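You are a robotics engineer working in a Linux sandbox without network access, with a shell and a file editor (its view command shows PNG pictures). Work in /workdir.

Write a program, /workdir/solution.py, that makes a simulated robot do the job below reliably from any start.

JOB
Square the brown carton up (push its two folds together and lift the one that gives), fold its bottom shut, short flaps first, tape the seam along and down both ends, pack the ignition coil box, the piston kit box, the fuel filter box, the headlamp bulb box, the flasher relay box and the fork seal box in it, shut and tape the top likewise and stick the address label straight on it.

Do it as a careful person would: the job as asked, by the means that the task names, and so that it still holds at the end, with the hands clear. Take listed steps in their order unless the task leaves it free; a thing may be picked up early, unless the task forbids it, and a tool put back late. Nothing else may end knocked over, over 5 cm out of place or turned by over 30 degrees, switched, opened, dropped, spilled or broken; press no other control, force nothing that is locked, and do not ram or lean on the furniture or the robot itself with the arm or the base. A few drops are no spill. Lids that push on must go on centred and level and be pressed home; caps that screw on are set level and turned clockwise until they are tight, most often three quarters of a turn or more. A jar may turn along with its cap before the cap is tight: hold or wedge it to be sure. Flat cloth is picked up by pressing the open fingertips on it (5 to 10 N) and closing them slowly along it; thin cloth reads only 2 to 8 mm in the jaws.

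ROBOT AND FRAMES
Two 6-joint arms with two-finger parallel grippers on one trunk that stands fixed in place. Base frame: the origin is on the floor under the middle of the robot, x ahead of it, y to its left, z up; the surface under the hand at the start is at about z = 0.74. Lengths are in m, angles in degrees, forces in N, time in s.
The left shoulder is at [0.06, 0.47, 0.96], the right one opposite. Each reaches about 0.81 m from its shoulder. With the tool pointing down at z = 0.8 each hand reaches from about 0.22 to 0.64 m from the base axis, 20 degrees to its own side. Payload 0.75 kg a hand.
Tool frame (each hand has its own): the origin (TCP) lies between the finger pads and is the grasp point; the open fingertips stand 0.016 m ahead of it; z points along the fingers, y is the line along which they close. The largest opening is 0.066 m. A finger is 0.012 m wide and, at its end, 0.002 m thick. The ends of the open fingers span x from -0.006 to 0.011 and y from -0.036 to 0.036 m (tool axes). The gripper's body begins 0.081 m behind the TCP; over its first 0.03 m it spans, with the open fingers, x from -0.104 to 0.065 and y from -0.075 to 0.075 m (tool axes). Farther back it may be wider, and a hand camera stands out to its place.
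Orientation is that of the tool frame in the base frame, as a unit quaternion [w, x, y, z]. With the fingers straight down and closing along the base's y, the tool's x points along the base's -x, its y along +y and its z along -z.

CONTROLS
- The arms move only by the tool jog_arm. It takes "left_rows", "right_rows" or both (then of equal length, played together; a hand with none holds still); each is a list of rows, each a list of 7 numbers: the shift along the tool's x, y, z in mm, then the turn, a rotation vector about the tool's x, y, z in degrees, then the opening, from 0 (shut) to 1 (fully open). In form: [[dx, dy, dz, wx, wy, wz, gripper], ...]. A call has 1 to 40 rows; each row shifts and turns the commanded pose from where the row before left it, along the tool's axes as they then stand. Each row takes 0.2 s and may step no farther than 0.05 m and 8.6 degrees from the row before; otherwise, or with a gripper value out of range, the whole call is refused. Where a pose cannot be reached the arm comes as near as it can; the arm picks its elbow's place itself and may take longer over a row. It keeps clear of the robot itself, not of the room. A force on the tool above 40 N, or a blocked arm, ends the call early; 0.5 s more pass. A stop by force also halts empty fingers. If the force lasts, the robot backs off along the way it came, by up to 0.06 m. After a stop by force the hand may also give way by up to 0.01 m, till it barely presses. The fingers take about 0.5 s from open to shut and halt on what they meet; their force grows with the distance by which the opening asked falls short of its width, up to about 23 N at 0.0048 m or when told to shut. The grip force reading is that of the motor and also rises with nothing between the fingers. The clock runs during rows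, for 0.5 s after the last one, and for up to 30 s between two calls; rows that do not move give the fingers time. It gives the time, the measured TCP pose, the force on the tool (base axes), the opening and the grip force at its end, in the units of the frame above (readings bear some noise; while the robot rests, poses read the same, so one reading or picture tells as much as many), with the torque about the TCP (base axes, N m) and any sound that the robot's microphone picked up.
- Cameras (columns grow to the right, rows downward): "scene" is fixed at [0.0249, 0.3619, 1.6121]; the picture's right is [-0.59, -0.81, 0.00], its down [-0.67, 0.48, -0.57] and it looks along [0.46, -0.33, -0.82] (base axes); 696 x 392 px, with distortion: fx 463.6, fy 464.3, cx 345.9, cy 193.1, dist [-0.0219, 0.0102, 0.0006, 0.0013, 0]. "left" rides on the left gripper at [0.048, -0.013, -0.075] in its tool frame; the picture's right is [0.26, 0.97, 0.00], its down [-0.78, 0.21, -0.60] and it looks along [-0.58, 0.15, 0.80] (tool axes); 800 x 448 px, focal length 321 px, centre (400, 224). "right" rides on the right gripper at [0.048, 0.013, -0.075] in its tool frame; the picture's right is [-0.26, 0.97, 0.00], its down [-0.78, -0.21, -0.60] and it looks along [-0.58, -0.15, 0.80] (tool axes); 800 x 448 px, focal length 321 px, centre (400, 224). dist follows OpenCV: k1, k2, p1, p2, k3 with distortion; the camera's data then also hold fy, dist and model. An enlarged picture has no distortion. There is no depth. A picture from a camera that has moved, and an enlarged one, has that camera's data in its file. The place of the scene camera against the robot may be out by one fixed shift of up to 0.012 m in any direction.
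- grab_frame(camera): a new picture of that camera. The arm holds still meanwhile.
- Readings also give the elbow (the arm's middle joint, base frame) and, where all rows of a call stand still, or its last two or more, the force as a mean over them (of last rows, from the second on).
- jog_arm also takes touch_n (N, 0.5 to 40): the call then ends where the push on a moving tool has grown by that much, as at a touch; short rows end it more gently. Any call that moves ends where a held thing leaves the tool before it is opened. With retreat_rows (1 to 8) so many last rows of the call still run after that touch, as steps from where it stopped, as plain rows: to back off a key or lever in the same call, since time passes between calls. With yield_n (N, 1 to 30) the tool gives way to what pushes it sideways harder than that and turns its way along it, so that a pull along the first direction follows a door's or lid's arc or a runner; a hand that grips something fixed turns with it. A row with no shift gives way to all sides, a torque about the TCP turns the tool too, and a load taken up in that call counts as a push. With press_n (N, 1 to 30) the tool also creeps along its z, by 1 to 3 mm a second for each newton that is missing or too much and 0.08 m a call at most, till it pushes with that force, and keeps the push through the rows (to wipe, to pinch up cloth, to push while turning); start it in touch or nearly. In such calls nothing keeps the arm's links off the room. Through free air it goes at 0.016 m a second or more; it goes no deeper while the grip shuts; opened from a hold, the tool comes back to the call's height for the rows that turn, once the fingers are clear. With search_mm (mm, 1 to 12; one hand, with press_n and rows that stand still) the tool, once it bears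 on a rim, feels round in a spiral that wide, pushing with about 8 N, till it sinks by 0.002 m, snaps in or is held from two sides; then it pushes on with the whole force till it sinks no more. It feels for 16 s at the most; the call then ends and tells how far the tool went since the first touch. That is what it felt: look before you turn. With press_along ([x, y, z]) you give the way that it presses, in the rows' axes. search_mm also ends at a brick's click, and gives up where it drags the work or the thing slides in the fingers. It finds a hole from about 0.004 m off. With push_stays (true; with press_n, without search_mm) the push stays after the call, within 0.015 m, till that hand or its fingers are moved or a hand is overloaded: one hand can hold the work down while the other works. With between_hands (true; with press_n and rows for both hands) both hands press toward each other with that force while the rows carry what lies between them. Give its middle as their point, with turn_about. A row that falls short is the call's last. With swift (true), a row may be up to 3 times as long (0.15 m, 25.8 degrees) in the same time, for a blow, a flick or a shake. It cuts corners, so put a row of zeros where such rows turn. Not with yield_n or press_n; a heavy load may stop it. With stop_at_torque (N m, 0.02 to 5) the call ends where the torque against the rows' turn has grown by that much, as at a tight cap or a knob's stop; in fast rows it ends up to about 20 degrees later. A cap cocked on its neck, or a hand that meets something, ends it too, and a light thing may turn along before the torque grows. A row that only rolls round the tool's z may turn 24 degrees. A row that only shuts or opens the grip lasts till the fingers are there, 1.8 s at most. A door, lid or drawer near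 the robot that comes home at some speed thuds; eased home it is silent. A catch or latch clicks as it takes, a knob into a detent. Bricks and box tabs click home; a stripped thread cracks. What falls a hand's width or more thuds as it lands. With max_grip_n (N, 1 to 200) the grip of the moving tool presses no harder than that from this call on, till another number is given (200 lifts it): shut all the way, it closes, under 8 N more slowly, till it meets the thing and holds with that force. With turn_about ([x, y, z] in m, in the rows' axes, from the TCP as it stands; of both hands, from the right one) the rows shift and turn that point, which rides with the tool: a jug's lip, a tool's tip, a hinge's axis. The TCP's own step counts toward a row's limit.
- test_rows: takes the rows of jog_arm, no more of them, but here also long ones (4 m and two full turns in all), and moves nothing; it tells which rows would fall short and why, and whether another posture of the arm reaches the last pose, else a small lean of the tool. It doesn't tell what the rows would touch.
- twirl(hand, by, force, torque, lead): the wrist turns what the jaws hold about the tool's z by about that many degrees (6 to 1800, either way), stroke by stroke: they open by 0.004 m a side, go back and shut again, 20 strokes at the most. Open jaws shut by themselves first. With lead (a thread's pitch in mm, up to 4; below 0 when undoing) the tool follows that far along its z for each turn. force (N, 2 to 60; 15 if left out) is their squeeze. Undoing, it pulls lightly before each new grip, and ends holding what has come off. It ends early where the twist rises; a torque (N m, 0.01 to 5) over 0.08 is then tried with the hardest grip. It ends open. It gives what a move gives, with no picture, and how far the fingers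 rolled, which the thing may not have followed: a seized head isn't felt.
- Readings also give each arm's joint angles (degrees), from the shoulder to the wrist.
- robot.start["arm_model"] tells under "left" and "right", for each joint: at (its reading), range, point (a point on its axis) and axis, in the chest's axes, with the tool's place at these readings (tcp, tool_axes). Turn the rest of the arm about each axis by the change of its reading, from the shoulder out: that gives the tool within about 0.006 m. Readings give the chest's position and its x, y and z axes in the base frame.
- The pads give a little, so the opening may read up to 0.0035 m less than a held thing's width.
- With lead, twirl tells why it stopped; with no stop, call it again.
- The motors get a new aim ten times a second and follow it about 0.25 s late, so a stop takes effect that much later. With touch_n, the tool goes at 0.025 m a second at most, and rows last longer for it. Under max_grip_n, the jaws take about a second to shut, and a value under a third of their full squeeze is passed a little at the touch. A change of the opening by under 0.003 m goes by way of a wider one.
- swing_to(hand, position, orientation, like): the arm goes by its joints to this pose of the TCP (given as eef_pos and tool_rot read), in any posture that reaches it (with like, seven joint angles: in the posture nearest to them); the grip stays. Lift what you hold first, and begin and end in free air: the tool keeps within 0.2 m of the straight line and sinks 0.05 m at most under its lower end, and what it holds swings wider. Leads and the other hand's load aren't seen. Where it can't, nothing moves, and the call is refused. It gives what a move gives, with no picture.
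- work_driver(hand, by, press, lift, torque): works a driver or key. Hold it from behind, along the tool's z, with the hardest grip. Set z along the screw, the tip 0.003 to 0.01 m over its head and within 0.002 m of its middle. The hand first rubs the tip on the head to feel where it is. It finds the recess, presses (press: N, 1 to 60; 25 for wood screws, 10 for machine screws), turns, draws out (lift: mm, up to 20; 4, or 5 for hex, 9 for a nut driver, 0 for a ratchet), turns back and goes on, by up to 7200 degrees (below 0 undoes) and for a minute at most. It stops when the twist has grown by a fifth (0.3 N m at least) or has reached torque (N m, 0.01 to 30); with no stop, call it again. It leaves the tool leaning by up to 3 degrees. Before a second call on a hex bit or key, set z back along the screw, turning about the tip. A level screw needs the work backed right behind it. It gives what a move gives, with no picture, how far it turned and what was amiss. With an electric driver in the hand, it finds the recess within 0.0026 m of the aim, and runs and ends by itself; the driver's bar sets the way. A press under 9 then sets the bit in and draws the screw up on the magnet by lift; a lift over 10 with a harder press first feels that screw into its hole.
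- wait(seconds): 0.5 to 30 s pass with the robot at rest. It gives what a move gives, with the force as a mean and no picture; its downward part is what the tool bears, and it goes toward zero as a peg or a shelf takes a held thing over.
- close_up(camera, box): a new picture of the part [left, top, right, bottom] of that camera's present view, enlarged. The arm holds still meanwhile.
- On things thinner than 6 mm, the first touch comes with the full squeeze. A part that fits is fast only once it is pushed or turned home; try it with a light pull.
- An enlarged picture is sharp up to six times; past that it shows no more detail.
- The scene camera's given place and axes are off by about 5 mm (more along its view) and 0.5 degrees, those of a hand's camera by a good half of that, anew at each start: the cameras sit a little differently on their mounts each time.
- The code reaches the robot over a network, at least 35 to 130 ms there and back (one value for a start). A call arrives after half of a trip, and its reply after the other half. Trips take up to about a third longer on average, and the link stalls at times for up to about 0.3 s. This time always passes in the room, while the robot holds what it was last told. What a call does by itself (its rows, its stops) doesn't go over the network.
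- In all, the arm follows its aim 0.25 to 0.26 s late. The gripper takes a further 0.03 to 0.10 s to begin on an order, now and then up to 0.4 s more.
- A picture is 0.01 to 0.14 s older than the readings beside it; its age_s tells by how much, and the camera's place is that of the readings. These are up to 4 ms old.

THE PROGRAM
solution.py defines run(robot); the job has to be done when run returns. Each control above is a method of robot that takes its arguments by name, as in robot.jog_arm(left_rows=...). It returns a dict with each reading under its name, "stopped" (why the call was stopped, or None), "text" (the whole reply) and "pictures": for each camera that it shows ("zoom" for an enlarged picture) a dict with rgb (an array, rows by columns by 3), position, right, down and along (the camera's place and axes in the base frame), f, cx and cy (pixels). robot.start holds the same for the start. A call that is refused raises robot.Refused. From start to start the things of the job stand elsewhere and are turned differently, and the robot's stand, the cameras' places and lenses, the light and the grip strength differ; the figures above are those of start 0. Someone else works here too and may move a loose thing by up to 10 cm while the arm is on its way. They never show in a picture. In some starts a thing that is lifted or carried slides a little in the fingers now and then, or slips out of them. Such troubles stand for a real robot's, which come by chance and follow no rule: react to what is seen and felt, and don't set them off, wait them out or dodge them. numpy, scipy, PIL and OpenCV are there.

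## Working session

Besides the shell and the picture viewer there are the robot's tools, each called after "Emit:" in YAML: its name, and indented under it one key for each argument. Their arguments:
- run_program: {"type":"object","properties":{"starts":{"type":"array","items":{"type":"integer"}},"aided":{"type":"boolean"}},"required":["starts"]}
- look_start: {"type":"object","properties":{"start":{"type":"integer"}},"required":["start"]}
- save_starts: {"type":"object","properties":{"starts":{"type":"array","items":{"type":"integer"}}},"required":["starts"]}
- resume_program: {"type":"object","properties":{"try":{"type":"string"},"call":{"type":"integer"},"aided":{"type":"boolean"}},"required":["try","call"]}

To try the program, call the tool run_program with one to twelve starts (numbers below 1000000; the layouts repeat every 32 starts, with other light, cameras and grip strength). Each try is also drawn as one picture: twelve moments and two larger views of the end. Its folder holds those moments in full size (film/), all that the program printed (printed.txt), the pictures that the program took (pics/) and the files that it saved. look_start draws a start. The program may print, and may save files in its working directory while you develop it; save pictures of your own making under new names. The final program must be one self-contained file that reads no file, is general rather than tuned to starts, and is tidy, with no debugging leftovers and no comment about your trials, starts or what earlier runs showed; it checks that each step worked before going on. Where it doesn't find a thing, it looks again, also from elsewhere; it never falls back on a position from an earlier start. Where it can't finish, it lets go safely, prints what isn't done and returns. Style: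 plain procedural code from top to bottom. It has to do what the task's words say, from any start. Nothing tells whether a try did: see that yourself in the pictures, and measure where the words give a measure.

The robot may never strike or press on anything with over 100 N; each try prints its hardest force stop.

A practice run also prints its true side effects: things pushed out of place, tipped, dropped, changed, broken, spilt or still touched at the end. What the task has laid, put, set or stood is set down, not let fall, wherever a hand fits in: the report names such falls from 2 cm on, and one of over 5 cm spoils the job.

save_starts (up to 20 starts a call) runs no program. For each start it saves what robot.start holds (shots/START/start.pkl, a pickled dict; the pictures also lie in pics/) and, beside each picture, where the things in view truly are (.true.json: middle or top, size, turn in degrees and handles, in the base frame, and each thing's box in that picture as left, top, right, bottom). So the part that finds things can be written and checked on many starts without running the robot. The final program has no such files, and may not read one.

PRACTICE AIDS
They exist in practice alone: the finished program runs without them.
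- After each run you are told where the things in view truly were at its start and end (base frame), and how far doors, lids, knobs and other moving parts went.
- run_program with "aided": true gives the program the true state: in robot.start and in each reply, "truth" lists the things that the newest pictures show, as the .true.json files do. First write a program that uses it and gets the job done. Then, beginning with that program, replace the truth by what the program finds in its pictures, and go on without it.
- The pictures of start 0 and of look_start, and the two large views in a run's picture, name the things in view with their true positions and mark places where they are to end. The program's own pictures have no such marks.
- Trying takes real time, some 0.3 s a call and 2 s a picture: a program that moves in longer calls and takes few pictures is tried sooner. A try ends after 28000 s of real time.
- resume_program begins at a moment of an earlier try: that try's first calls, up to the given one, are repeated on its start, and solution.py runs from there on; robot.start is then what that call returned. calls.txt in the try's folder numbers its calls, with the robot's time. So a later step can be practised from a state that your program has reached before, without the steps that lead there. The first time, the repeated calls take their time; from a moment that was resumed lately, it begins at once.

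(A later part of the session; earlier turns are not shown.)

```bash
cd /workdir && cat > /tmp/v.py <<'E'
from PIL import Image
import sys
fs=sys.argv[2:]; cols=int(sys.argv[1])
ims=[Image.open(f).convert('RGB') for f in fs]
w=max(i.width for i in ims); h=max(i.height for i in ims)
s=Image.new('RGB',(w*cols,h*((len(ims)+cols-1)//cols)))
for k,i in enumerate(ims): s.paste(i,((k%cols)*w,(k//cols)*h))
s.save('/workdir/view/a.png')
E
P=runs/089_start47/pics; python3 /tmp/v.py 2 $P/293_left.png $P/303_left.png $P/312_left.png $P/322_left.png $P/283_right.png $P/279_right.png; ls runs/089_start47/film; cat src/dev.py | head -170
```

```text
00_0s.png
01_26s.png
02_53s.png
03_80s.png
04_109s.png
05_144s.png
06_194s.png
07_244s.png
08_310s.png
09_386s.png
10_482s.png
11_586s.png

np.set_printoptions(precision=3, suppress=True, linewidth=200)
def A(*v): return np.array(v, float)
def note(*a):
    with open('log.txt', 'a') as f: print('%.0f' % S['reply']['t'], *a, file=f)
class Counting:
    def __init__(s, robot, n=0): s.r, s.n, s.start, s.Refused, s.truth = robot, n, robot.start, robot.Refused, robot.start.get('truth', [])
    def __getattr__(s, name):
        f = getattr(s.r, name)
        def call(**k):
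            s.n += 1; r = f(**k); s.truth = r.get('truth', s.truth)
            for line in r.get('text', '').split('\n'):
                if re.search('sound|heard|microph', line): note('SOUND', line[:150])
            for h in HANDS:
                if h + '_force' in r and np.linalg.norm(r[h + '_force']) > 24 and name == 'jog_arm' and h + '_rows' in k: note('READS', h, r[h + '_force'], 'stretch %.3f' % np.linalg.norm(chain(h, read_joints(h, r))[2][3] - SHOULDER[h]))
            return r
        return call
MOCK = lambda: type(S['robot'].r).__name__ == 'Mock'
def truth():
    T = {t['name'].replace('brown carton ', ''): t for t in S['robot'].truth}
    S.setdefault('seen', {}).update(T)
    return T
LIGHT = True
def snap(cam='scene', at=None, half=0.2, tag=''):
    if LIGHT and not S.get('heavy'): return
    robot = S['robot']
    if at is None:
        pic = robot.grab_frame(camera=cam)['pictures'][cam]
    else:
        pic = S.get('scenepic') if cam == 'scene' and 'scenepic' in S else robot.grab_frame(camera=cam)['pictures'][cam]
        if cam == 'scene': S['scenepic'] = pic
        d = np.array(at) - pic['position']; z = d @ pic['along']
        u, v = pic['cx'] + pic['f'] * (d @ pic['right']) / z, pic['cy'] + pic['f'] * (d @ pic['down']) / z
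        w = abs(half * pic['f'] / z); H, W = pic['rgb'].shape[:2]; u, v = np.clip(u, 0, W), np.clip(v, 0, H)
        pic = robot.close_up(camera=cam, box=[int(max(0, u - w * 1.5)), int(max(0, v - w * 0.85)), int(min(W, u + w * 1.5)), int(min(H, v + w * 0.85))])['pictures']['zoom']
    S['nsnap'] = S.get('nsnap', 0) + 1
    cv2.imwrite('s%03d_%s.jpg' % (S['nsnap'], tag.replace(' ', '_')), pic['rgb'][:, :, ::-1])
    return pic
def checkpoint(name):
    pickle.dump(dict({k: v for k, v in S.items() if k not in ('robot', 'views', 'ba', 'drop')}, calls=S['robot'].n), open('ck_%s.pkl' % name, 'wb')); note('CHECKPOINT', name, 'call', S['robot'].n)
def restore(robot, path):
    S.update(pickle.load(open(path, 'rb'))); S['robot'] = Counting(robot, S['calls']); S['nsnap'] = 0; S['sounds'] = ''
    if MOCK():
        for h in HANDS: robot.T[h] = fk(h, S['cmd'][h]); robot.q[h] = S['cmd'][h]
    else: take_reply(robot.start)
KNOWN = {0: ([0.4228, 0.3604], [0.79, -0.74, 0.79, -1.81, -1.32, -2.49], [-1.49, -0.45, 0.18, 4.81, -1.11, -3.25]),
         1: ([0.4031, 0.308], [-0.87, 0, 0, 1.39, -0.86, -5], [0.15, -0.13, 0.18, -1.67, 0.46, -0.65]),
         3: ([0.464, 0.3803], [0, 0, 0, 0.06, -0.22, 0.68], [-1.09, -0.14, -0.25, 2.64, 0, 0.52]),
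         5: ([0.4366, 0.3826], [0.47, -0.73, 0.25, -1.63, -0.5, 2.86], [-0.16, -0.29, -0.38, 0.04, 1.12, -1.37])}
def begin_known(robot, k=None, left=1.0, right=1.0):
    begin(Counting(robot)); S['grip'].update(left=left, right=right)
    S['k'] = k = k if k is not None else min(KNOWN, key=lambda k: np.linalg.norm(A(*KNOWN[k][0]) - robot.start['left_eef_pos'][:2]))
    S['offset'] = {'left': np.radians(KNOWN[k][1]), 'right': np.radians(KNOWN[k][2])}
    for h in HANDS: resync(h)
def show(*names):
    for n in names:
        for k, t in truth().items():
            if n in k: note('  ', k, {a: b for a, b in t.items() if a not in ('name', 'box', 'size')})
def flaps_now():
    return {''.join(w[0] for w in n.split()[:2]): t['now'] for n, t in truth().items() if 'now' in t and ('flap' in n or 'wall' in n)}
def rep(tag, hands=HANDS, pic=False):
    if pic is not False: snap(tag=tag) if pic is True else snap(at=pic, half=0.2, tag=tag)
    r = S['reply']; c = truth().get('brown carton'); I = lambda v: str(np.round(v).astype(int).tolist()).replace(',', '')
    note(tag, ' '.join('%s e%s F%s w%.0f' % (h[0], I((pose(h)[0] - aimed(h)[0]) * 1e3), I(felt(h)), r[h + '_grip_width'] * 1e3) for h in hands),
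         c and (c['centre'], c['yaw'], c['tilt']), ' '.join('%s%d' % kv for kv in flaps_now().items() if abs(kv[1]) > 1 and kv[0] not in ('lw', 'bw')))
def mock_free(*names):
    if MOCK(): S['robot'].r.obst = {i: b for i, b in S['panels'].items() if i not in names}
def dbg(hand, waypoints):
    import sys
    q0 = ik(hand, *waypoints[0][:2], np.zeros(6))
    for q in (q0, q0 * [1, 1, 1, 1, -1, 1] + [0, 0, 0, np.pi, 0, np.pi]):
        q = (q + np.pi) % (2 * np.pi) - np.pi; out = [np.degrees(q).round().astype(int).tolist()]
        for a, b in zip(waypoints, waypoints[1:]):
            for t in np.linspace(0.1, 1, 10):
                q = None if q is None else ik(hand, *between(a[:2], b[:2], t), q)
            out.append(None if q is None else np.degrees(q).round().astype(int).tolist())
        print('test line', hand, str(out).replace(', ', ' '), file=sys.stderr)

def record(cam, tag, **extra):
    if MOCK(): return
    pic = snap(cam, tag=tag)
    with open('rec.pkl', 'ab') as f:
        pickle.dump(dict(tag=tag, cam=cam, pic=dict(pic, rgb=cv2.imencode('.png', pic['rgb'])[1]), q=dict(S['q']), offset=S['offset'], truth=S['robot'].truth, carton=S.get('carton'), gun=S.get('gun'), grip=dict(S['grip']), **extra), f)

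def dump(view):
    if not MOCK():
        with open('views.pkl', 'ab') as f:
            pickle.dump(dict(view, rgb=cv2.imencode('.png', view['rgb'])[1], tag=S.get('tag', ''), t=S['reply']['t'], n=S['robot'].n, truth=S['robot'].truth, carton=S.get('carton'), gun=S.get('gun')), f)
        truth()
    return view

def judge(name, place=None):
    place = S['where'][name] if place is None else place
    key, off, turn = {'flat carton': ('brown carton', 0.075, 0), 'tray': ('order tray', 0, 90), 'tape gun': ('red tape gun', 0.007, 0), 'label': ('address label', 0, 90)}.get(name, (name, 0, 0))
    t = S.get('seen', {}).get(key)
    if not t: return place.round(3)
    c = t['handles'][0] if name == 'tape gun' else t['centre']; period = 360 if name == 'flat carton' else 180
    return '(%.0f,%.0f,%.1f)' % ((place[0] - c[0] - off * cosd(t['yaw'])) * 1e3, (place[1] - c[1] - off * sind(t['yaw'])) * 1e3, (place[2] - t['yaw'] - turn + period / 2) % period - period / 2)
def true_shear():
    th = [180 - t['now'] if 'back' in n else t['now'] for n, t in truth().items() if 'wall' in n and 'now' in t]
    return th[0] if th else 90
def judge_tube(x):
    c = S.get('seen', {}).get('brown carton')
    return c and 'off (%.0f,%.0f,%.1f) shear %.0f' % ((x[0] - c['centre'][0]) * 1e3, (x[1] - c['centre'][1]) * 1e3, x[2] - c['yaw'], 90 - true_shear())
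def judge_carton(x):
    c, th, up = S.get('seen', {}).get('brown carton'), true_shear(), 1 if S['carton'][0][2] < 0.88 else -1
    if not c: return ''
    u = A(cosd(c['yaw']), sind(c['yaw']), 0); o = A(*c['centre']) + np.cross(u, EZ * up) * (HW * sind(th) + BOARD / 2) + u * HW * cosd(th)
    return 'off (%.0f,%.0f,%.1f) shear %.0f' % ((x[0] - o[0]) * 1e3, (x[1] - o[1]) * 1e3, (x[2] - c['yaw'] + 90) % 180 - 90, 90 - th) + ' ' + ' '.join('%s%d' % kv for kv in flaps_now().items() if abs(kv[1]) > 1 and 'w' not in kv[0])
def where_raised(e):
    import traceback; return [(f.name, f.lineno) for f in traceback.extract_tb(e.__traceback__)][1:]
def start_up():
    global adjust, find_tracks
    truth()
    for h in HANDS: resync(h)
    S['tag'] = 'survey'
    if MOCK():
        find_tracks = lambda v: (); adjust = lambda v: np.full(24, 50); S['ba'] = dict(x=np.zeros(60)); calibrate(); T = S['seen']
        P = lambda n, off=0, turn=0: A(T[n]['centre'][0] + off * cosd(T[n]['yaw']), T[n]['centre'][1] + off * sind(T[n]['yaw']), T[n]['yaw'] + turn) if n in T else A(0.46, 0.3, 0)
        S['where'] = dict({n: P(n) for n in BOXES}, **{'flat carton': P('brown carton', 0.075), 'tray': P('order tray', 0, 90), 'tape gun': P('red tape gun', -0.087), 'label': P('address label', 0, 90) if 'address label' in T else A(0.46, -0.48, 0)})
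    else: take_stock(calibrate())
def gun_in_hand(look=True):
    if look and not MOCK():
        snap(); 'red tape gun' in truth() or snap('right')
    g = truth().get('red tape gun')
    if MOCK() or g is None and 'gun' not in S: hh, d = A(-0.024, 0, -0.022), A(0.068, -0.018, 0.065)
    elif g is None: S['inhand'] = 'unseen'; return S['gun']
    else:
        h = A(*g['handles'][0]); p, R = pose('right'); d = R.T @ (A(*g['centre']) - h); hh = R.T @ (h - p)
    f0 = ry(np.radians(0.5)) @ unit(d * [1, 0, 1]); w0 = -EY; a = np.arcsin((d @ w0) / np.linalg.norm(d)) - np.arctan2(0.018, 0.0935)
    f = f0 * np.cos(a) + w0 * np.sin(a); w = w0 * np.cos(a) - f0 * np.sin(a)
    S['inhand'] = 'hh%s incl %.0f pry %.0f' % ((hh * 1e3).round().astype(int), np.degrees(np.arctan2(f0[0], f0[2])), np.degrees(a))
    return hh + f * 0.235 - w * 0.033, np.column_stack([f, w, np.cross(f, w)])
def which_start(robot):
    for k in range(20):
        if np.allclose(pickle.load(open('/workdir/shots/%d/start.pkl' % k, 'rb'))['left_eef_pos'], robot.start['left_eef_pos'], atol=0.0006): return k
def arm_drops(drops):
    """drops: [(thing, nth hold, nth send while held, fraction)]: the jaws open there, as if the thing slipped out."""
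    global send
    whole, holds, state = send, {}, dict(name=None, n=0)
    def send(rows, **o):
        for h in rows:
            name = S['held'][h]
            if name != state.get(h):
                state[h], state['n'] = name, 0
                holds[name] = holds.get(name, 0) + 1
            state['n'] += bool(name)
            for thing, hold, nth, fraction in drops:
                if name == thing and holds[name] == hold and state['n'] == nth:
                    k = max(1, int(len(rows[h]) * fraction)); note('DROP', name, k, len(rows[h]))
                    whole({h: rows[h][:k] + [[0.0] * 6 + [0.9]] * 3 + [[0.0] * 7] * 3 * (name != 'tape gun')}); S['grip'][h] = 0.9 * (name == 'tape gun'); aim_here(h); resync(h); state[h] = None
                    raise Slipped('dropped on purpose')
        for h in HANDS:
            if not S['held'][h]: state[h] = None
        return whole(rows, **o)

def jacobian(hand, q):
    p, R, points, axes = chain(hand, q)
    return np.vstack([np.cross(axes, p - points).T, axes.T])

def felt(hand):
    q = S['q'][hand]
    return np.linalg.lstsq(compliance(hand, q), S['cmd'][hand] - q - S['lag'][hand] - sag_and_friction(hand, q)[0], rcond=None)[0]
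```

View /workdir/view/a.png

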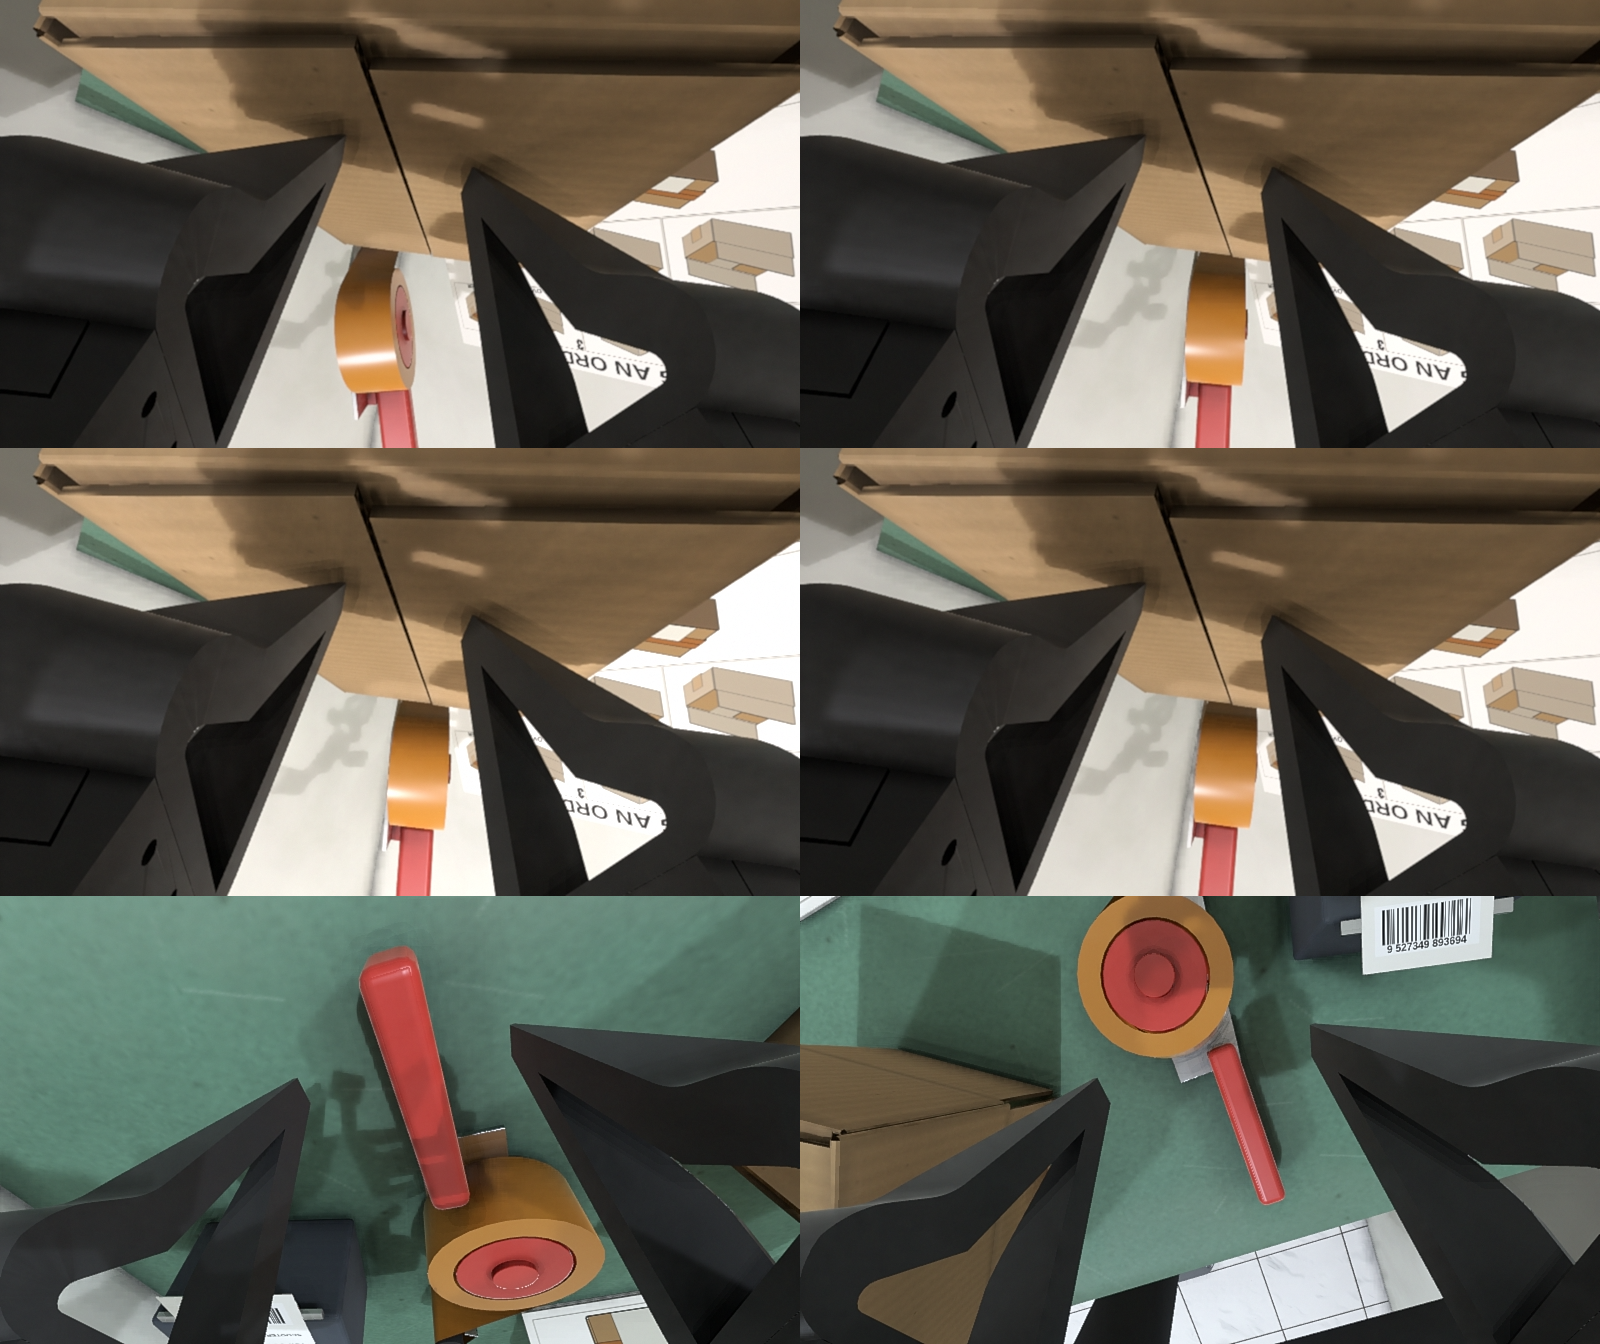

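```bash
cd /workdir && cat tools/lib.py; cat src/carton.py; cat src/find.py
```

```text
import sys, os
os.chdir('/workdir')
src = ''.join(open('src/%s.py' % n).read() for n in ('kin', 'geom', 'move', 'dev', 'carton', 'calib', 'see', 'find') if os.path.exists('src/%s.py' % n))
exec(compile(src, 'all', 'exec'))
sys.path.insert(0,'/workdir/tools')
from vs import *
RUNS=['075_start%d'%k for k in (0,1,2,3,4,5,8,16)]+['074_start17']
def use(run, ck='calibrated'):
    S.clear(); S.update(pickle.load(open('runs/%s/ck_%s.pkl'%(run,ck),'rb'))); V=load(run); S.setdefault('table',0.74)
    if 'gain' not in S: S['gain']={h:colour_gain([v for v in V if v['hand']==h and v['tag']=='survey']) for h in HANDS}
    for v in V: v.setdefault('other',(np.zeros((0,3)),np.zeros(0))); prepare(v)
    return V
def overlay(v, faces, kind=None):
    im=v['rgb'].copy()
    if kind: e=evidence(v,kind); im=(im*0.6+np.where(e[...,None]>0,[100,0,100],np.where(e[...,None]<0,[0,0,0],[0,60,100]))).astype(np.uint8)
    for c in np.round(project(v,faces)[0]*16).astype(np.int32): cv2.polylines(im,[c],True,(255,255,0),1,cv2.LINE_AA,4)
    return im
def T_of(V):
    T={}
    for v in V: T.update({t['name']:t for t in v['truth']})
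    return T

HL, HW, HH, FLAP, BOARD = 0.11, 0.075, 0.0505, 0.075, 0.0035
BOXES = {'piston kit box': (-0.068, -0.038, 0.007), 'fuel filter box': (-0.068, 0.033, 0.007), 'flasher relay box': (0.068, -0.038, 0.007),
         'headlamp bulb box': (0.068, 0.031, 0.007), 'ignition coil box': (0.0, 0.019, 0.0035), 'fork seal box': (0.0, 0.021, 0.0435)}
TRAY_FLOOR, GUN_MIDDLE = 0.004, 0.029
TAPING_PLACE = np.array([0.39, -0.05, 147])
THINGS = {'piston kit box': ('black', 0.058, 0.055, 0.046), 'fuel filter box': ('green', 0.07, 0.036, 0.04), 'flasher relay box': ('yellow', 0.05, 0.04, 0.042),
          'headlamp bulb box': ('blue', 0.068, 0.038, 0.042), 'ignition coil box': ('red', 0.095, 0.05, 0.044), 'fork seal box': ('purple', 0.08, 0.044, 0.028),
          'flat carton': ('card', 0.373, 0.251, 0.007), 'tray': ('tray', 0.3, 0.23, 0.012), 'tape gun': ('red', 0.128, 0.021, 0.041), 'label': ('white', 0.114, 0.076, 0.075)}
ROLLER, NOSE, ROLLER_RADIUS = np.array([0.235, -0.033, 0]), np.array([0.245, 0, -0.029]), 0.012

def tip(p, R, opening=0):
    return p - R @ FINGERTIP, R, opening

def shifted(goal, by):
    return (goal[0] + by, *goal[1:])

def carton_frame():
    rim, B = S['carton']
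    return rim, B[:, 0], B[:, 1]

def keep_clear_of_carton(near=0, right=0, far=0, left=0):
    """Notes the carton, with its upper flaps folded in so far, as being in the way."""
    rim, U, N = carton_frame()
    S['flaps'] = near, right, far, left
    S['solids'] = [(rim - EZ * 0.09, S['carton'][1], np.array([HL + BOARD, HW + BOARD, 0.09]))]
    for out, reach, half, angle in ((U, HL, HW, near), (-U, HL, HW, far), (-N, HW, HL, left), (N, HW, HL, right)):
        along, side = EZ * cosd(angle) - out * sind(angle), np.cross(out, EZ)
        S['solids'].append((rim + out * reach + along * FLAP / 2, np.column_stack([side, along, np.cross(side, along)]), np.array([half, FLAP / 2, 0.002])))
    S['panels'] = dict(zip(('body', 'near', 'far', 'left', 'right'), S['solids'])); mock_free() #dev

def brace(hand, out=0.0, z=-0.019, carton=None):
    """Open fingertips against an end wall: the left hand's on the near one, the right hand's on the far one."""
    rim, B = carton or S['carton']
    if hand == 'left':
        return tip(rim + B @ [HL + 0.007 + out, 0, z], B @ tool([-sind(38), 0, -cosd(38)], EX), 1)
    return tip(rim + B @ [-HL - 0.007 - out, 0, z], B @ turned(EX, -18) @ tool([sind(33), 0, -cosd(33)], -EX), 1)

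def on_long_wall(hand, carton, roll, pitch, out=0.0, lift=0.0):
    """Open fingertips against a long wall; carton is the point between the hands and the carton's axes."""
    side = 1 if hand == 'right' else -1
    K = carton[1] @ turned(EY, roll + 16 * (side > 0))
    return tip(carton[0] + EZ * lift + K[:, 1] * side * (HW + BOARD + 0.006 * abs(sind(pitch)) + out), K @ tool([0, -side * cosd(pitch), -sind(pitch)], EZ), 1)

def carry_between_hands(parts, squeeze):
    stages = [stage for part, _ in parts for stage in part]
    for hand in HANDS:
        swing(**{hand: [on_long_wall(hand, *stages[0], 0.025, 0.05)] + [on_long_wall(hand, *stage) for stage in stages]})
    mock_free('near', 'far', 'left', 'right', 'body') #dev
    move(**{h: [on_long_wall(h, *stages[0], 0.012, 0.008), on_long_wall(h, *stages[0], 0.003)] for h in HANDS}, speed=0.06)
    for part, speed in parts:
        force = part[-1][0][1][:, 1] * squeeze
        move(**{h: [on_long_wall(h, *stage) for stage in part] for h in HANDS}, speed=speed, push={'left': force, 'right': -force})
        rep('carry', pic=True) #dev
    move(**{h: [on_long_wall(h, *stages[-1], *away) for away in [(0, 0)] * 7 + [(0.008, 0.005), (0.02, 0.06)]] for h in HANDS}, speed=0.06)

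def slide_carton(place):
    for _ in range(4):
        see_carton()
        rim, B = S['carton']
        goal = (np.append(place[:2], rim[2]), turned(EZ, place[2]))
        if np.linalg.norm(rim - goal[0]) < 0.012 and np.linalg.norm(logrot(goal[1].T @ B)) < np.radians(4):
            return
        stages = [(between(shifted(S['carton'], -EZ * 0.033), shifted(goal, -EZ * 0.033), t), 180, -40) for t in (0, 0.5, 1)]
        carry_between_hands([(stages[:1], 0.02), (stages[1:], 0.05)], 9)
        S['carton'] = goal
        keep_clear_of_carton()
    raise Trouble('the carton does not slide to its place')

FLAT = block([-0.1865, -0.1255, 0], [0.1865, 0.1255, 0.009])
GUN = np.vstack([block([-0.0645, -0.0105, -0.014], [0.0645, 0.0105, 0.014]), disc([0.124, 0.025, 0.0265], 0.037)])
OTHER_VIEWS = np.array([(-0.02, 0, 0), (-0.09, 0.06, 0.02), (0.03, -0.06, 0.05), (-0.1, -0.05, 0.08), (0.04, 0.08, 0.1)])

def nearest_turn(angle, to, period=180):
    return to + (angle - to + period / 2) % period - period / 2

def slot_shade(views, place):
    """How dark the flat carton's top is along the slots between its flaps, if it lies so."""
    grid = placed(np.stack(np.broadcast_arrays(np.linspace(-0.043, -0.027, 17)[:, None], np.outer([-1, 1], np.linspace(0.06, 0.12, 20)).ravel(), 0.009), axis=-1), place)
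    shades = []
    for v in views:
        shown = sampled(v, v['free'], grid).min(axis=0) > 0
        across = sampled(v, v['hsv'][2], grid)[:, shown]
        shades += list(1 - across.min(axis=0) / across.max(axis=0))
    return np.mean(shades)

def take_stock(views):
    """First places of all things, from the pictures that calibrated the arms."""
    where = S['where'] = {}
    for name, side, within in (('flat carton', 0, 0.2), ('tray', 0.3, 0.2), ('tape gun', -0.3, 0.22), ('label', -0.42, 0.22)):
        where[name] = find_top(views, name, np.array([0.43, side]), within)[1]
    for name in BOXES:
        where[name] = find_top(views, name, where['tray'], 0.17)[1]
    for name in ('label', 'tape gun'):
        where[name][2] = nearest_turn(where[name][2], 0)
    where['flat carton'] = max((where['flat carton'] - [0, 0, turn] for turn in (0, 180)), key=lambda place: slot_shade(views, place))
    note('stock', *['%s %s' % (n[:3], judge(n)) for n in where]) #dev

def locate(name, hand, faces=None, count=1, turns=(0,)):
    """Finds a thing again from above, looking from elsewhere if it does not show; gives the point under its middle and its axes."""
    views, last, (kind, length, _, height) = [], S['where'][name], S['size'][name]
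    target = np.append(last[:2], S['table'] + height)
    S['tag'] = name #dev
    for shift in OTHER_VIEWS:
        views.append(prepare(look_at(hand, target, target + shift + EZ * (0.2 + 0.35 * length))))
        if MOCK(): return np.append(last[:2], S['table']), turned(EZ, last[2]) #dev
        if len(views) < count:
            continue
        match, place = find_top(views[-count:], name, last, 0.13 + 0.025 * (len(views) - count))
        place[2], found = nearest_turn(place[2], last[2]), match > 1.4
        if faces is not None:
            place, agrees = max((fit(views[-count:], kind, lambda x: placed(faces, x), place + [0, 0, turn], [0.003, 0.003, 1], np.array([0.004, 0.004, 2]))
                                 for turn in turns), key=lambda fitted: fitted[1])
            found = match > 0.8 and agrees > 0.8
        note('locate', name, round(match, 2), faces is not None and round(agrees, 2), judge(name, place)) #dev
        if found:
            S['where'][name] = place
            return np.append(place[:2], S['table']), turned(EZ, place[2])
    raise Trouble('the %s is not found' % name)

def tray_edge():
    (_, y, yaw), (_, length, width, _) = S['where']['tray'], THINGS['tray']
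    return y - (length * abs(sind(yaw)) + width * abs(cosd(yaw))) / 2

def see_flat():
    return locate('flat carton', 'left', FLAT, 2)

def see_gun():
    return locate('tape gun', 'right', GUN + EZ * GUN_MIDDLE, turns=(0, 180))

def see_label():
    _, length, width, height = S['size']['label']
    middle, axes = locate('label', 'right', block([-length / 2, -width / 2, height], [length / 2, width / 2, height])[:1], 2)
    return middle + EZ * height, axes[:, 0]

def has_moved(name, hand, foot, axes, slack, lift=0.0):
    """Whether the hand, which is near the thing, plainly sees it elsewhere than expected."""
    S['tag'] = 'check' #dev
    if MOCK(): return False #dev
    match, place = find_top([prepare(take_picture(hand))], name, foot, 0.06, lift)
    note('check', name, lift, round(match, 2), ((place[:2] - foot[:2]) @ axes[:2, :2] * 1e3).round(), judge(name, place)) #dev
    return match > 1.3 and (np.abs((place[:2] - foot[:2]) @ axes[:2, :2]) > np.array([0.014, 0.006]) + slack).any()

def is_in_carton(name):
    """Whether the box's colour shows on the carton's floor, from above or from a little aside."""
    rim, B = S['carton']
    floor, mouth = (block([-HL, -HW, 0], [HL, HW, z])[:1] @ B.T + rim for z in (-0.07, FLAP))
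    S['tag'] = 'inside' #dev
    for shift in OTHER_VIEWS[:3]:
        view = prepare(look_at('left', rim - EZ * 0.05, rim + EZ * 0.24 + shift / 2))
        within = drawn(view, floor) & drawn(view, mouth)
        shown = cv2.erode((evidence(view, THINGS[name][0]) > 0).astype(np.uint8), np.ones((5, 5))) & within
        note('inside', name, round(shown.sum() / within.sum(), 3), within.sum()) #dev
        if MOCK(): return True #dev
        if shown.sum() > 0.006 * within.sum():
            return True
    return False

def find_fallen_box(name):
    """Looks round the left hand for a box that may lie on any of its faces; gives whether it is there."""
    (kind, length, width, top), spot = THINGS[name], np.append(pose('left')[0][:2], S['table'])
    S['tag'] = 'fallen' #dev
    views, found = [prepare(look_at('left', spot, spot + shift + EZ * 0.32)) for shift in OTHER_VIEWS[:3]], []
    for a, b, height in ((length, width, top - TRAY_FLOOR), (length, top - TRAY_FLOOR, width), (width, top - TRAY_FLOOR, length)):
        S['size'][name] = kind, max(a, b), min(a, b), height + TRAY_FLOOR
        found.append((*find_top(views, name, spot, 0.22), S['size'][name]))
    match, S['where'][name], S['size'][name] = max(found, key=lambda candidate: candidate[0])
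    note('fallen', name, [(round(f[0], 2), f[1].round(3)) for f in found], truth().get(name)) #dev
    return match > 1.5

def carton_views(middle, hands, attempt):
    eyes = [(-0.12, 0.2, 0.32), (-0.12, -0.24, 0.32)] if hands == HANDS else [(-0.16, -0.2, 0.3), (0.1, -0.24, 0.3)]
    S['tag'] = 'carton' #dev
    return [prepare(look_at(hand, middle, middle + eye + OTHER_VIEWS[attempt] * attempt / 2)) for hand, eye in zip(hands, eyes)]

def lying_tube(x):
    faces = tube(x[3], np.zeros(4), 2 * HH + FLAP) + turned(EZ, -x[3]) @ EY * (HW + BOARD) + EZ * HH
    return placed(faces @ turned(EX, 90).T, x)

def see_tube(middle, K):
    """The carton on its front wall: that wall's middle, its axes, and by how much the carton is off square (90 is flat)."""
    yaw = np.degrees(logrot(K)[2])
    for attempt in range(3):
        views = carton_views(middle + EZ * 0.05, HANDS, attempt)
        if MOCK(): S['tubes'] = S.get('tubes', 0) + 1; return middle, K, 2 if S['tubes'] > 1 else 20 #dev
        x, agrees = max((fit(views, 'card', lying_tube, np.array([*middle[:2], yaw, shear]), [0.008, 0.008, 3, 6]) for shear in (5, 45, 85)), key=lambda found: found[1])
        note('tube', round(agrees, 2), x, judge_tube(x)) #dev
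        if agrees > 0.75:
            return np.append(x[:2], S['table']), turned(EZ, x[2]), x[3]
    raise Trouble('the carton is not found')

def fit_carton(views, x, height):
    """Only the outline counts: what shows through the mouth is left out."""
    def shape(x):
        faces = tube(x[3], x[4:], height)
        return placed(np.vstack([faces, [faces[::2, 0]]]) + EZ * height, x)

    mouth = placed(block([0.015 - HL, 0.015 - HW, 0], [HL - 0.015, HW - 0.015, height])[:1], x)
    views = [dict(view, free=view['free'] & 1 - drawn(view, mouth)) for view in views]
    maps = [(view, evidence(view, 'card')) for view in views]
    for k in range(4, 8):
        upright = x * (np.arange(8) != k)
        if x[k] > 45 and cover(maps, shape(upright)) > cover(maps, shape(x)) + 500:
            x = upright
    return fit(views, 'card', shape, x, [0.008, 0.008, 3, 3, 6, 6, 6, 6], np.array([0.05, 0.05, 20, 8, 15, 15, 15, 15]))

def see_carton(hands=HANDS):
    """Measures the standing carton anew, beginning with where it should be; gives its flaps' angles."""
    rim, B = S['carton']
    height = rim[2] - S['table']
    x = np.array([*rim[:2], np.degrees(logrot(B)[2]), S['shear'], *S['flaps']])
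    for attempt in range(3):
        views = carton_views(rim - EZ * 0.03, hands, attempt)
        if MOCK(): return S['flaps'] #dev
        x, agrees = fit_carton(views, x, height)
        note('carton', round(agrees, 2), x.round(3), judge_carton(x)) #dev
        if agrees > 0.75:
            S['carton'], S['shear'] = (np.append(x[:2], rim[2]), turned(EZ, x[2])), x[3]
            keep_clear_of_carton(*S['flaps'])
            return x[4:]
    raise Trouble('the carton is not found')
```

```bash
cd /workdir && for r in 28 29 30 43 44 46; do echo $r; ls runs/089_start$r/pics | grep png | tr '\n' ' ' | sed 's/.png//g; s/_left/l/g; s/_right/r/g; s/_scene/s/g'; echo; done; cat runs/089_start47/pics/303_left.json
```

```text
28
000l 000r 000s 008l 012l 016l 019l 023l 027l 031l 034l 038l 042l 046l 050l 056r 060r 064r 067r 071r 075r 079r 082r 085r 089r 092r 096r 102l 105l 118l 121l 162l 165r 177l 181r 198l 201r 219l 222r 255r 259r 262r 266r 276l 316l 319r 332l 335r 339r 342r 345l 349l 354l 363l 366r 369r 372l 377l 381l 385l 390l 399l 402r 405r 408l 412l 417l 427l 430r 433r 436l 441l 446l 454l 457r 460r 464l 468l 473l 481l 484r 488r 491l 495l 500l 508l 512l 515r 528l 531r 548l 551r 568l 571r 603r 606r 609r 613r 622l 662l 665r 669r 672r 683r 712r 715r 718r 721r 
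29
000l 000r 000s 008l 012l 016l 019l 023l 027l 031l 034l 038l 042l 046l 050l 056r 060r 064r 067r 071r 075r 079r 082r 086r 089r 093r 097r 103l 106l 119l 122l 165l 168r 181l 184r 202l 205r 222l 225r 259r 262r 265r 269r 279l 293l 325l 328r 342l 345r 348r 351r 354l 358l 364l 372l 375r 378r 382l 386l 391l 400l 403r 406r 409l 413l 418l 428l 431r 434r 437l 441l 447l 455l 458r 461r 464l 469l 474l 482l 485r 488r 491l 496l 501l 509l 512l 515r 525l 528r 544l 548r 564l 567r 599r 602r 605r 609r 619l 658l 661r 665r 668r 679r 706r 709r 713r 716r 
30
000l 000r 000s 007l 011l 015l 018l 022l 026l 030l 033l 037l 041l 045l 049l 055r 059r 063r 066r 070r 074r 078r 081r 085r 088r 092r 096r 102l 105l 146l 149r 161l 165r 182l 186r 203l 206r 240r 243r 246r 250r 260l 301l 305r 318l 321r 324r 327r 330l 335l 340l 348l 352r 355r 358l 363l 368l 377l 380r 383r 386l 390l 396l 405l 408r 412r 415l 419l 424l 433l 436r 439r 442l 446l 451l 460l 463r 466r 469l 473l 478l 487l 490l 493r 506l 509r 525l 528r 545l 548r 580r 583r 586r 590r 600l 639l 642r 646r 649r 659r 688r 691r 694r 697r 
43
000l 000r 000s 007l 011l 015l 018l 022l 026l 030l 033l 037l 041l 045l 049l 055r 059r 063r 066r 070r 074r 078r 081r 084r 088r 092r 096r 102l 105l 118l 121l 163l 167r 179l 182r 200l 203r 221l 224r 257r 260r 264r 268r 278l 319l 322r 335l 338r 341r 344r 348l 352l 357l 366l 369r 372r 375l 379l 384l 393l 396r 399r 402l 407l 412l 421l 425r 428r 431l 435l 440l 449l 452r 455r 458l 462l 467l 476l 479r 482r 485l 489l 494l 503l 506l 509r 519l 522r 538l 541r 558l 561r 593r 596r 599r 603r 613l 652l 655r 659r 662r 672r 702r 705r 708r 711r 
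44
000l 000r 000s 007l 011l 015l 018l 022l 026l 030l 033l 037l 040l 044l 048l 054r 058r 062r 065r 069r 073r 077r 080r 083r 087r 090r 094r 100l 103l 116l 119l 163l 166r 181l 184r 196l 200r 219l 222r 239l 242r 275r 279r 282r 286r 296l 336l 339r 352l 355r 358r 361r 364l 369l 374l 382l 385r 389r 392l 397l 402l 411l 414r 417r 420l 424l 429l 439l 442r 445r 448l 452l 458l 466l 469r 472r 475l 479l 485l 493l 496r 499r 502l 507l 512l 520l 523l 526r 536l 539r 555l 559r 575l 578r 610r 613r 616r 620r 630l 669l 672r 676r 679r 688r 717r 721r 724r 727r 
46
000l 000r 000s 008l 012l 016l 019l 023l 027l 031l 034l 038l 042l 046l 050l 056r 060r 064r 067r 071r 075r 079r 082r 086r 089r 093r 097r 103l 106l 119l 122l 160l 163r 175l 179r 196l 199r 217l 220r 253r 256r 260r 264r 274l 315l 318r 331l 334r 338r 341r 344l 348l 353l 362l 365r 368r 371l 376l 381l 389l 392r 396r 399l 403l 408l 418l 421r 424r 427l 431l 436l 445l 448r 451r 454l 460l 465l 476l 479r 483r 486l 490l 495l 503l 507l 510r 519l 522r 539l 542r 558l 562r 593r 597r 600r 604r 613l 653l 656r 660r 663r 671r 699r 702r 705r 708r 
{"position": [0.2797, 0.0416, 0.9607], "right": [0.6775, 0.7288, -0.099], "down": [0.2544, -0.106, 0.9613], "along": [0.6901, -0.6765, -0.2573], "f": 321.2, "cx": 400.0, "cy": 224.0, "age_s": 0.044}
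```

```bash
cd /workdir && R=runs/089_start; python3 - <<'E'
from PIL import Image
R='runs/089_start'
fs=[(28,276),(29,279),(29,293),(30,260),(43,278),(44,296),(46,274),(47,293),(47,303),(47,312),(47,322),(28,622)]
s=Image.new('RGB',(1600,1200))
for k,(r,n) in enumerate(fs):
    s.paste(Image.open(R+'%d/pics/%03d_left.png'%(r,n)).convert('RGB').crop((250,181,517,448)).resize((400,400)),((k%4)*400,(k//4)*400))
s.save('view/a.png')
E
cat src/see.py
```

```text
TABLE_COLOUR = np.array([90, 120, 100])

def colour_gain(views):
    """What takes a camera's brightness and colour cast away, judged by the green of the table."""
    pixels = np.vstack([v['rgb'][::6, ::6] for v in views])
    hue, saturation, value = cv2.split(cv2.cvtColor(pixels.astype(np.float32) / 255, cv2.COLOR_RGB2HSV))
    return TABLE_COLOUR / np.median(pixels[(np.abs(hue - 140) < 45) & (saturation > 0.12) & (value > 0.2)], axis=0)

def project(view, points):
    eye, axes = view['place']
    seen = (points - eye) @ axes
    depth = np.maximum(seen[..., 2:], 0.01)
    return seen[..., :2] / depth * view['f'] + view['centre'] - 0.5, depth[..., 0]

def prepare(view):
    """Adds the camera's place, the colours and what the robot itself leaves free to a view."""
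    view['place'] = camera_place(view)
    rgb = cv2.GaussianBlur((view['rgb'] * S['gain'][view['hand']] / 255).astype(np.float32), (0, 0), 0.7)
    view['hsv'] = cv2.split(cv2.cvtColor(rgb, cv2.COLOR_RGB2HSV))
    view['free'] = np.ones(rgb.shape[:2], np.uint8)
    if view['opening'] > 0.06:
        view['free'] &= S['clear'][view['hand']]
        for pixel, depth, radius in zip(*project(view, view['other'][0]), view['other'][1]):
            if depth > radius * 1.5:
                cv2.circle(view['free'], pixel.astype(int).tolist(), int(view['f'] * radius / depth * 1.2), 0, -1)
    return view

def tinted(view, hue, width, least, most=1.0):
    h, s, v = view['hsv']
    return (np.abs((h - hue + 180) % 360 - 180) < width) & (s > least) & (s <= most) & (v > 0.1)

def evidence(view, kind):
    """Per pixel: 1 where it has the colour of the kind of thing, -1 where it is surely something else, 0 where that cannot be told."""
    _, s, v = view['hsv']
    table, white, dark = tinted(view, 145, 40, 0.12), (s < 0.25) & (v > 0.55), v < 0.2
    if kind == 'card':
        yes, unknown = tinted(view, 33, 22, 0.22), dark
    elif kind == 'tray':
        yes, unknown = ~table & ~tinted(view, 33, 15, 0.25, 0.6) & ~white, tinted(view, 130, 20, 0.36)
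    elif kind == 'tape':
        yes, unknown = tinted(view, 30, 14, 0.6), v < 0.3
    elif kind == 'white':
        yes, unknown = white & ~table, False
    elif kind == 'black':
        yes, unknown = (s < 0.3) & ~table & (v < 0.6 * np.percentile(np.append(v[table], 0.55), 90)), white
    elif kind == 'green':
        yes, unknown = tinted(view, 130, 20, 0.33), white | tinted(view, 130, 12, 0.2)
    else:
        yes, unknown = tinted(view, {'red': 2, 'yellow': 44, 'blue': 218, 'purple': 278}[kind], 16, 0.55 if kind == 'yellow' else 0.28), white
    return np.where(yes, 1, np.where(unknown, 0, -1)).astype(np.float32) * view['free']

def sampled(view, image, points):
    pixels, depth = project(view, points)
    return cv2.remap(image, np.where(depth[..., None] > 0.03, pixels, -9).astype(np.float32), None, cv2.INTER_LINEAR)

def seen_from_above(views, kind, grid):
    """On a level grid: the edges' directions (two layers), the evidence of the colour, and pale print."""
    total, weights = 0, 0.3
    for v in views:
        eye = v['place'][0]
        weight = cv2.erode(sampled(v, v['free'], grid), np.ones((5, 5))) * ((eye[2] - grid[..., 2]) / np.linalg.norm(grid - eye, axis=-1) ** 3) ** 2
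        rgb = np.log(sampled(v, v['rgb'], grid) * S['gain'][v['hand']] + 25).astype(np.float32)
        gx, gy = cv2.Sobel(rgb, cv2.CV_32F, 1, 0), cv2.Sobel(rgb, cv2.CV_32F, 0, 1)
        xx, yy, xy = (cv2.GaussianBlur((a * b).sum(axis=2), (0, 0), 0.8) for a, b in ((gx, gx), (gy, gy), (gx, gy)))
        pale = np.clip(cv2.morphologyEx(rgb.min(axis=2), cv2.MORPH_TOPHAT, np.ones((7, 7))) / 0.4, 0, 1)
        layers = np.dstack([(xx - yy) / (xx + yy + 0.5), 2 * xy / (xx + yy + 0.5), sampled(v, evidence(v, kind), grid), pale])
        total, weights = total + weight[..., None] * layers, weights + weight
    return (total / weights[..., None]).astype(np.float32)

def find_top(views, name, around, within, lift=0.0):
    """How well (up to about 2) and where (x, y, turn) the thing's oblong top shows, within a distance round a point."""
    kind, length, width, height = S['size'][name]
    cell = max(0.0012, (within + length) / 180)
    half, a, b = int((within + length / 2) / cell) + 3, round(length / cell / 2), round(width / cell / 2)
    way = np.arange(-half, half + 1) * cell
    layers = seen_from_above(views, kind, np.stack(np.broadcast_arrays(around[0] + way, around[1] + way[:, None], S['table'] + lift + height), axis=-1))
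    near, found = (np.hypot(way, way[:, None]) < within).astype(np.uint8), []
    for yaw in range(0, 180, 2):
        turn = cv2.getRotationMatrix2D((half, half), yaw, 1)
        straight, slanted, colour, pale = cv2.split(cv2.warpAffine(layers, turn, near.shape))
        across = straight * float(cosd(2 * yaw)) + slanted * float(sind(2 * yaw))
        ends, sides = cv2.blur(across, (1, 2 * b - 3)), cv2.blur(-across, (2 * a - 3, 1))
        rims = np.stack([np.roll(ends, k, 1) for k in (a, -a)] + [np.roll(sides, k, 0) for k in (b, -b)])
        match = rims.mean(axis=0) + 0.5 * rims.min(axis=0) + 0.7 * cv2.blur(colour, (2 * a - 1, 2 * b - 1))
        if name in BOXES:
            match += 1.5 * np.minimum(cv2.blur(pale, (17, 5)) - cv2.blur(pale, (2 * a - 7, 2 * b - 7)), 0.35)
        _, value, _, at = cv2.minMaxLoc(match, near)
        found.append((value, *(around[:2] + (cv2.invertAffineTransform(turn) @ [*at, 1] - half) * cell), yaw))
    return max(found)[0], np.array(max(found)[1:])

def drawn(view, faces):
    mask = np.zeros(view['free'].shape, np.uint8)
    for corners in np.round(project(view, faces)[0] * 16).astype(np.int32):
        cv2.fillConvexPoly(mask, corners, 1, shift=4)
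    return mask

def cover(maps, faces):
    masks = [drawn(view, faces) for view, _ in maps]
    return sum(cv2.mean(colour, mask)[0] * cv2.countNonZero(mask) for (_, colour), mask in zip(maps, masks))

def fit(views, kind, shape, start, steps, spread=np.inf):
    """Moves the shape's faces till they cover the thing's colour in all views; gives the numbers and how well it agrees (0 to 1)."""
    maps = [(v, evidence(v, kind)) for v in views]

    def score(x):
        return cover(maps, shape(x)) - 100 * (((x - start) / spread) ** 2).sum()

    x = np.array(start, float)
    best = score(x)
    for size in (1, 0.5, 0.25, 0.12, 0.06):
        for _ in range(15):
            before = x
            for step in [*np.diag(steps) * size, None]:
                for trial in (2 * x - before,) if step is None else (x + step, x - step):
                    value = score(trial)
                    if value > best:
                        x, best = trial, value
                        break
            if x is before:
                break
    return x, agreement([(colour, drawn(view, shape(x))) for view, colour in maps])

def agreement(pairs):
    """The lesser of the shares of pixels that are right inside the drawn shapes and right in a band round them."""
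    bands = [(colour, mask, cv2.dilate(mask, np.ones((21, 21))) - cv2.dilate(mask, np.ones((5, 5)))) for colour, mask in pairs]
    inside, outside = (np.concatenate([band[0][band[k] > 0] for band in bands] + [np.repeat([-sign], 100)]) * sign for k, sign in ((1, 1), (2, -1)))
    return min((inside > 0).sum() / (inside != 0).sum(), (outside > 0).sum() / (outside != 0).sum())

def block(low, high):
    corners = np.array([[(low, high)[k >> axis & 1][axis] for axis in range(3)] for k in range(8)], float)
    return corners[[[4, 5, 7, 6], [0, 1, 5, 4], [1, 3, 7, 5], [3, 2, 6, 7], [2, 0, 4, 6], [0, 1, 3, 2]]]

def disc(middle, radius):
    angles = np.arange(8)[:, None] * 22.5 + [0, 22.5, 180, 202.5]
    return middle + np.stack([cosd(angles), sind(angles), 0 * angles], axis=-1) * radius

def band(line, width):
    return np.array([[(*a, -width / 2), (*a, width / 2), (*b, width / 2), (*b, -width / 2)] for a, b in zip(line, line[1:])])

def ring(middle, radius):
    return [middle + radius * np.array([cosd(angle), sind(angle)]) for angle in np.arange(17) * 22.5]

def tube(shear, flaps, depth):
    """The carton's walls and upper flaps (near, right, far, left) about the middle of its rim."""
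    corners = [EX * a * (HL + BOARD) + turned(EZ, -shear) @ EY * b * (HW + BOARD) for a, b in ((1, -1), (1, 1), (-1, 1), (-1, -1))]
    faces = []
    for a, b, angle, length in zip(corners, corners[1:] + corners[:1], flaps, (FLAP - 0.004, FLAP) * 2):
        along = (EZ * cosd(angle) + np.cross(EZ, unit(b - a)) * sind(angle)) * length
        faces += [[a, b, b - EZ * depth, a - EZ * depth], [a, b, b + along, a + along]]
    return np.array(faces)

def placed(faces, x):
    """The faces of a thing on the table at x[0], x[1], turned by x[2]."""
    return faces @ turned(EZ, x[2]).T + [x[0], x[1], S['table']]
```

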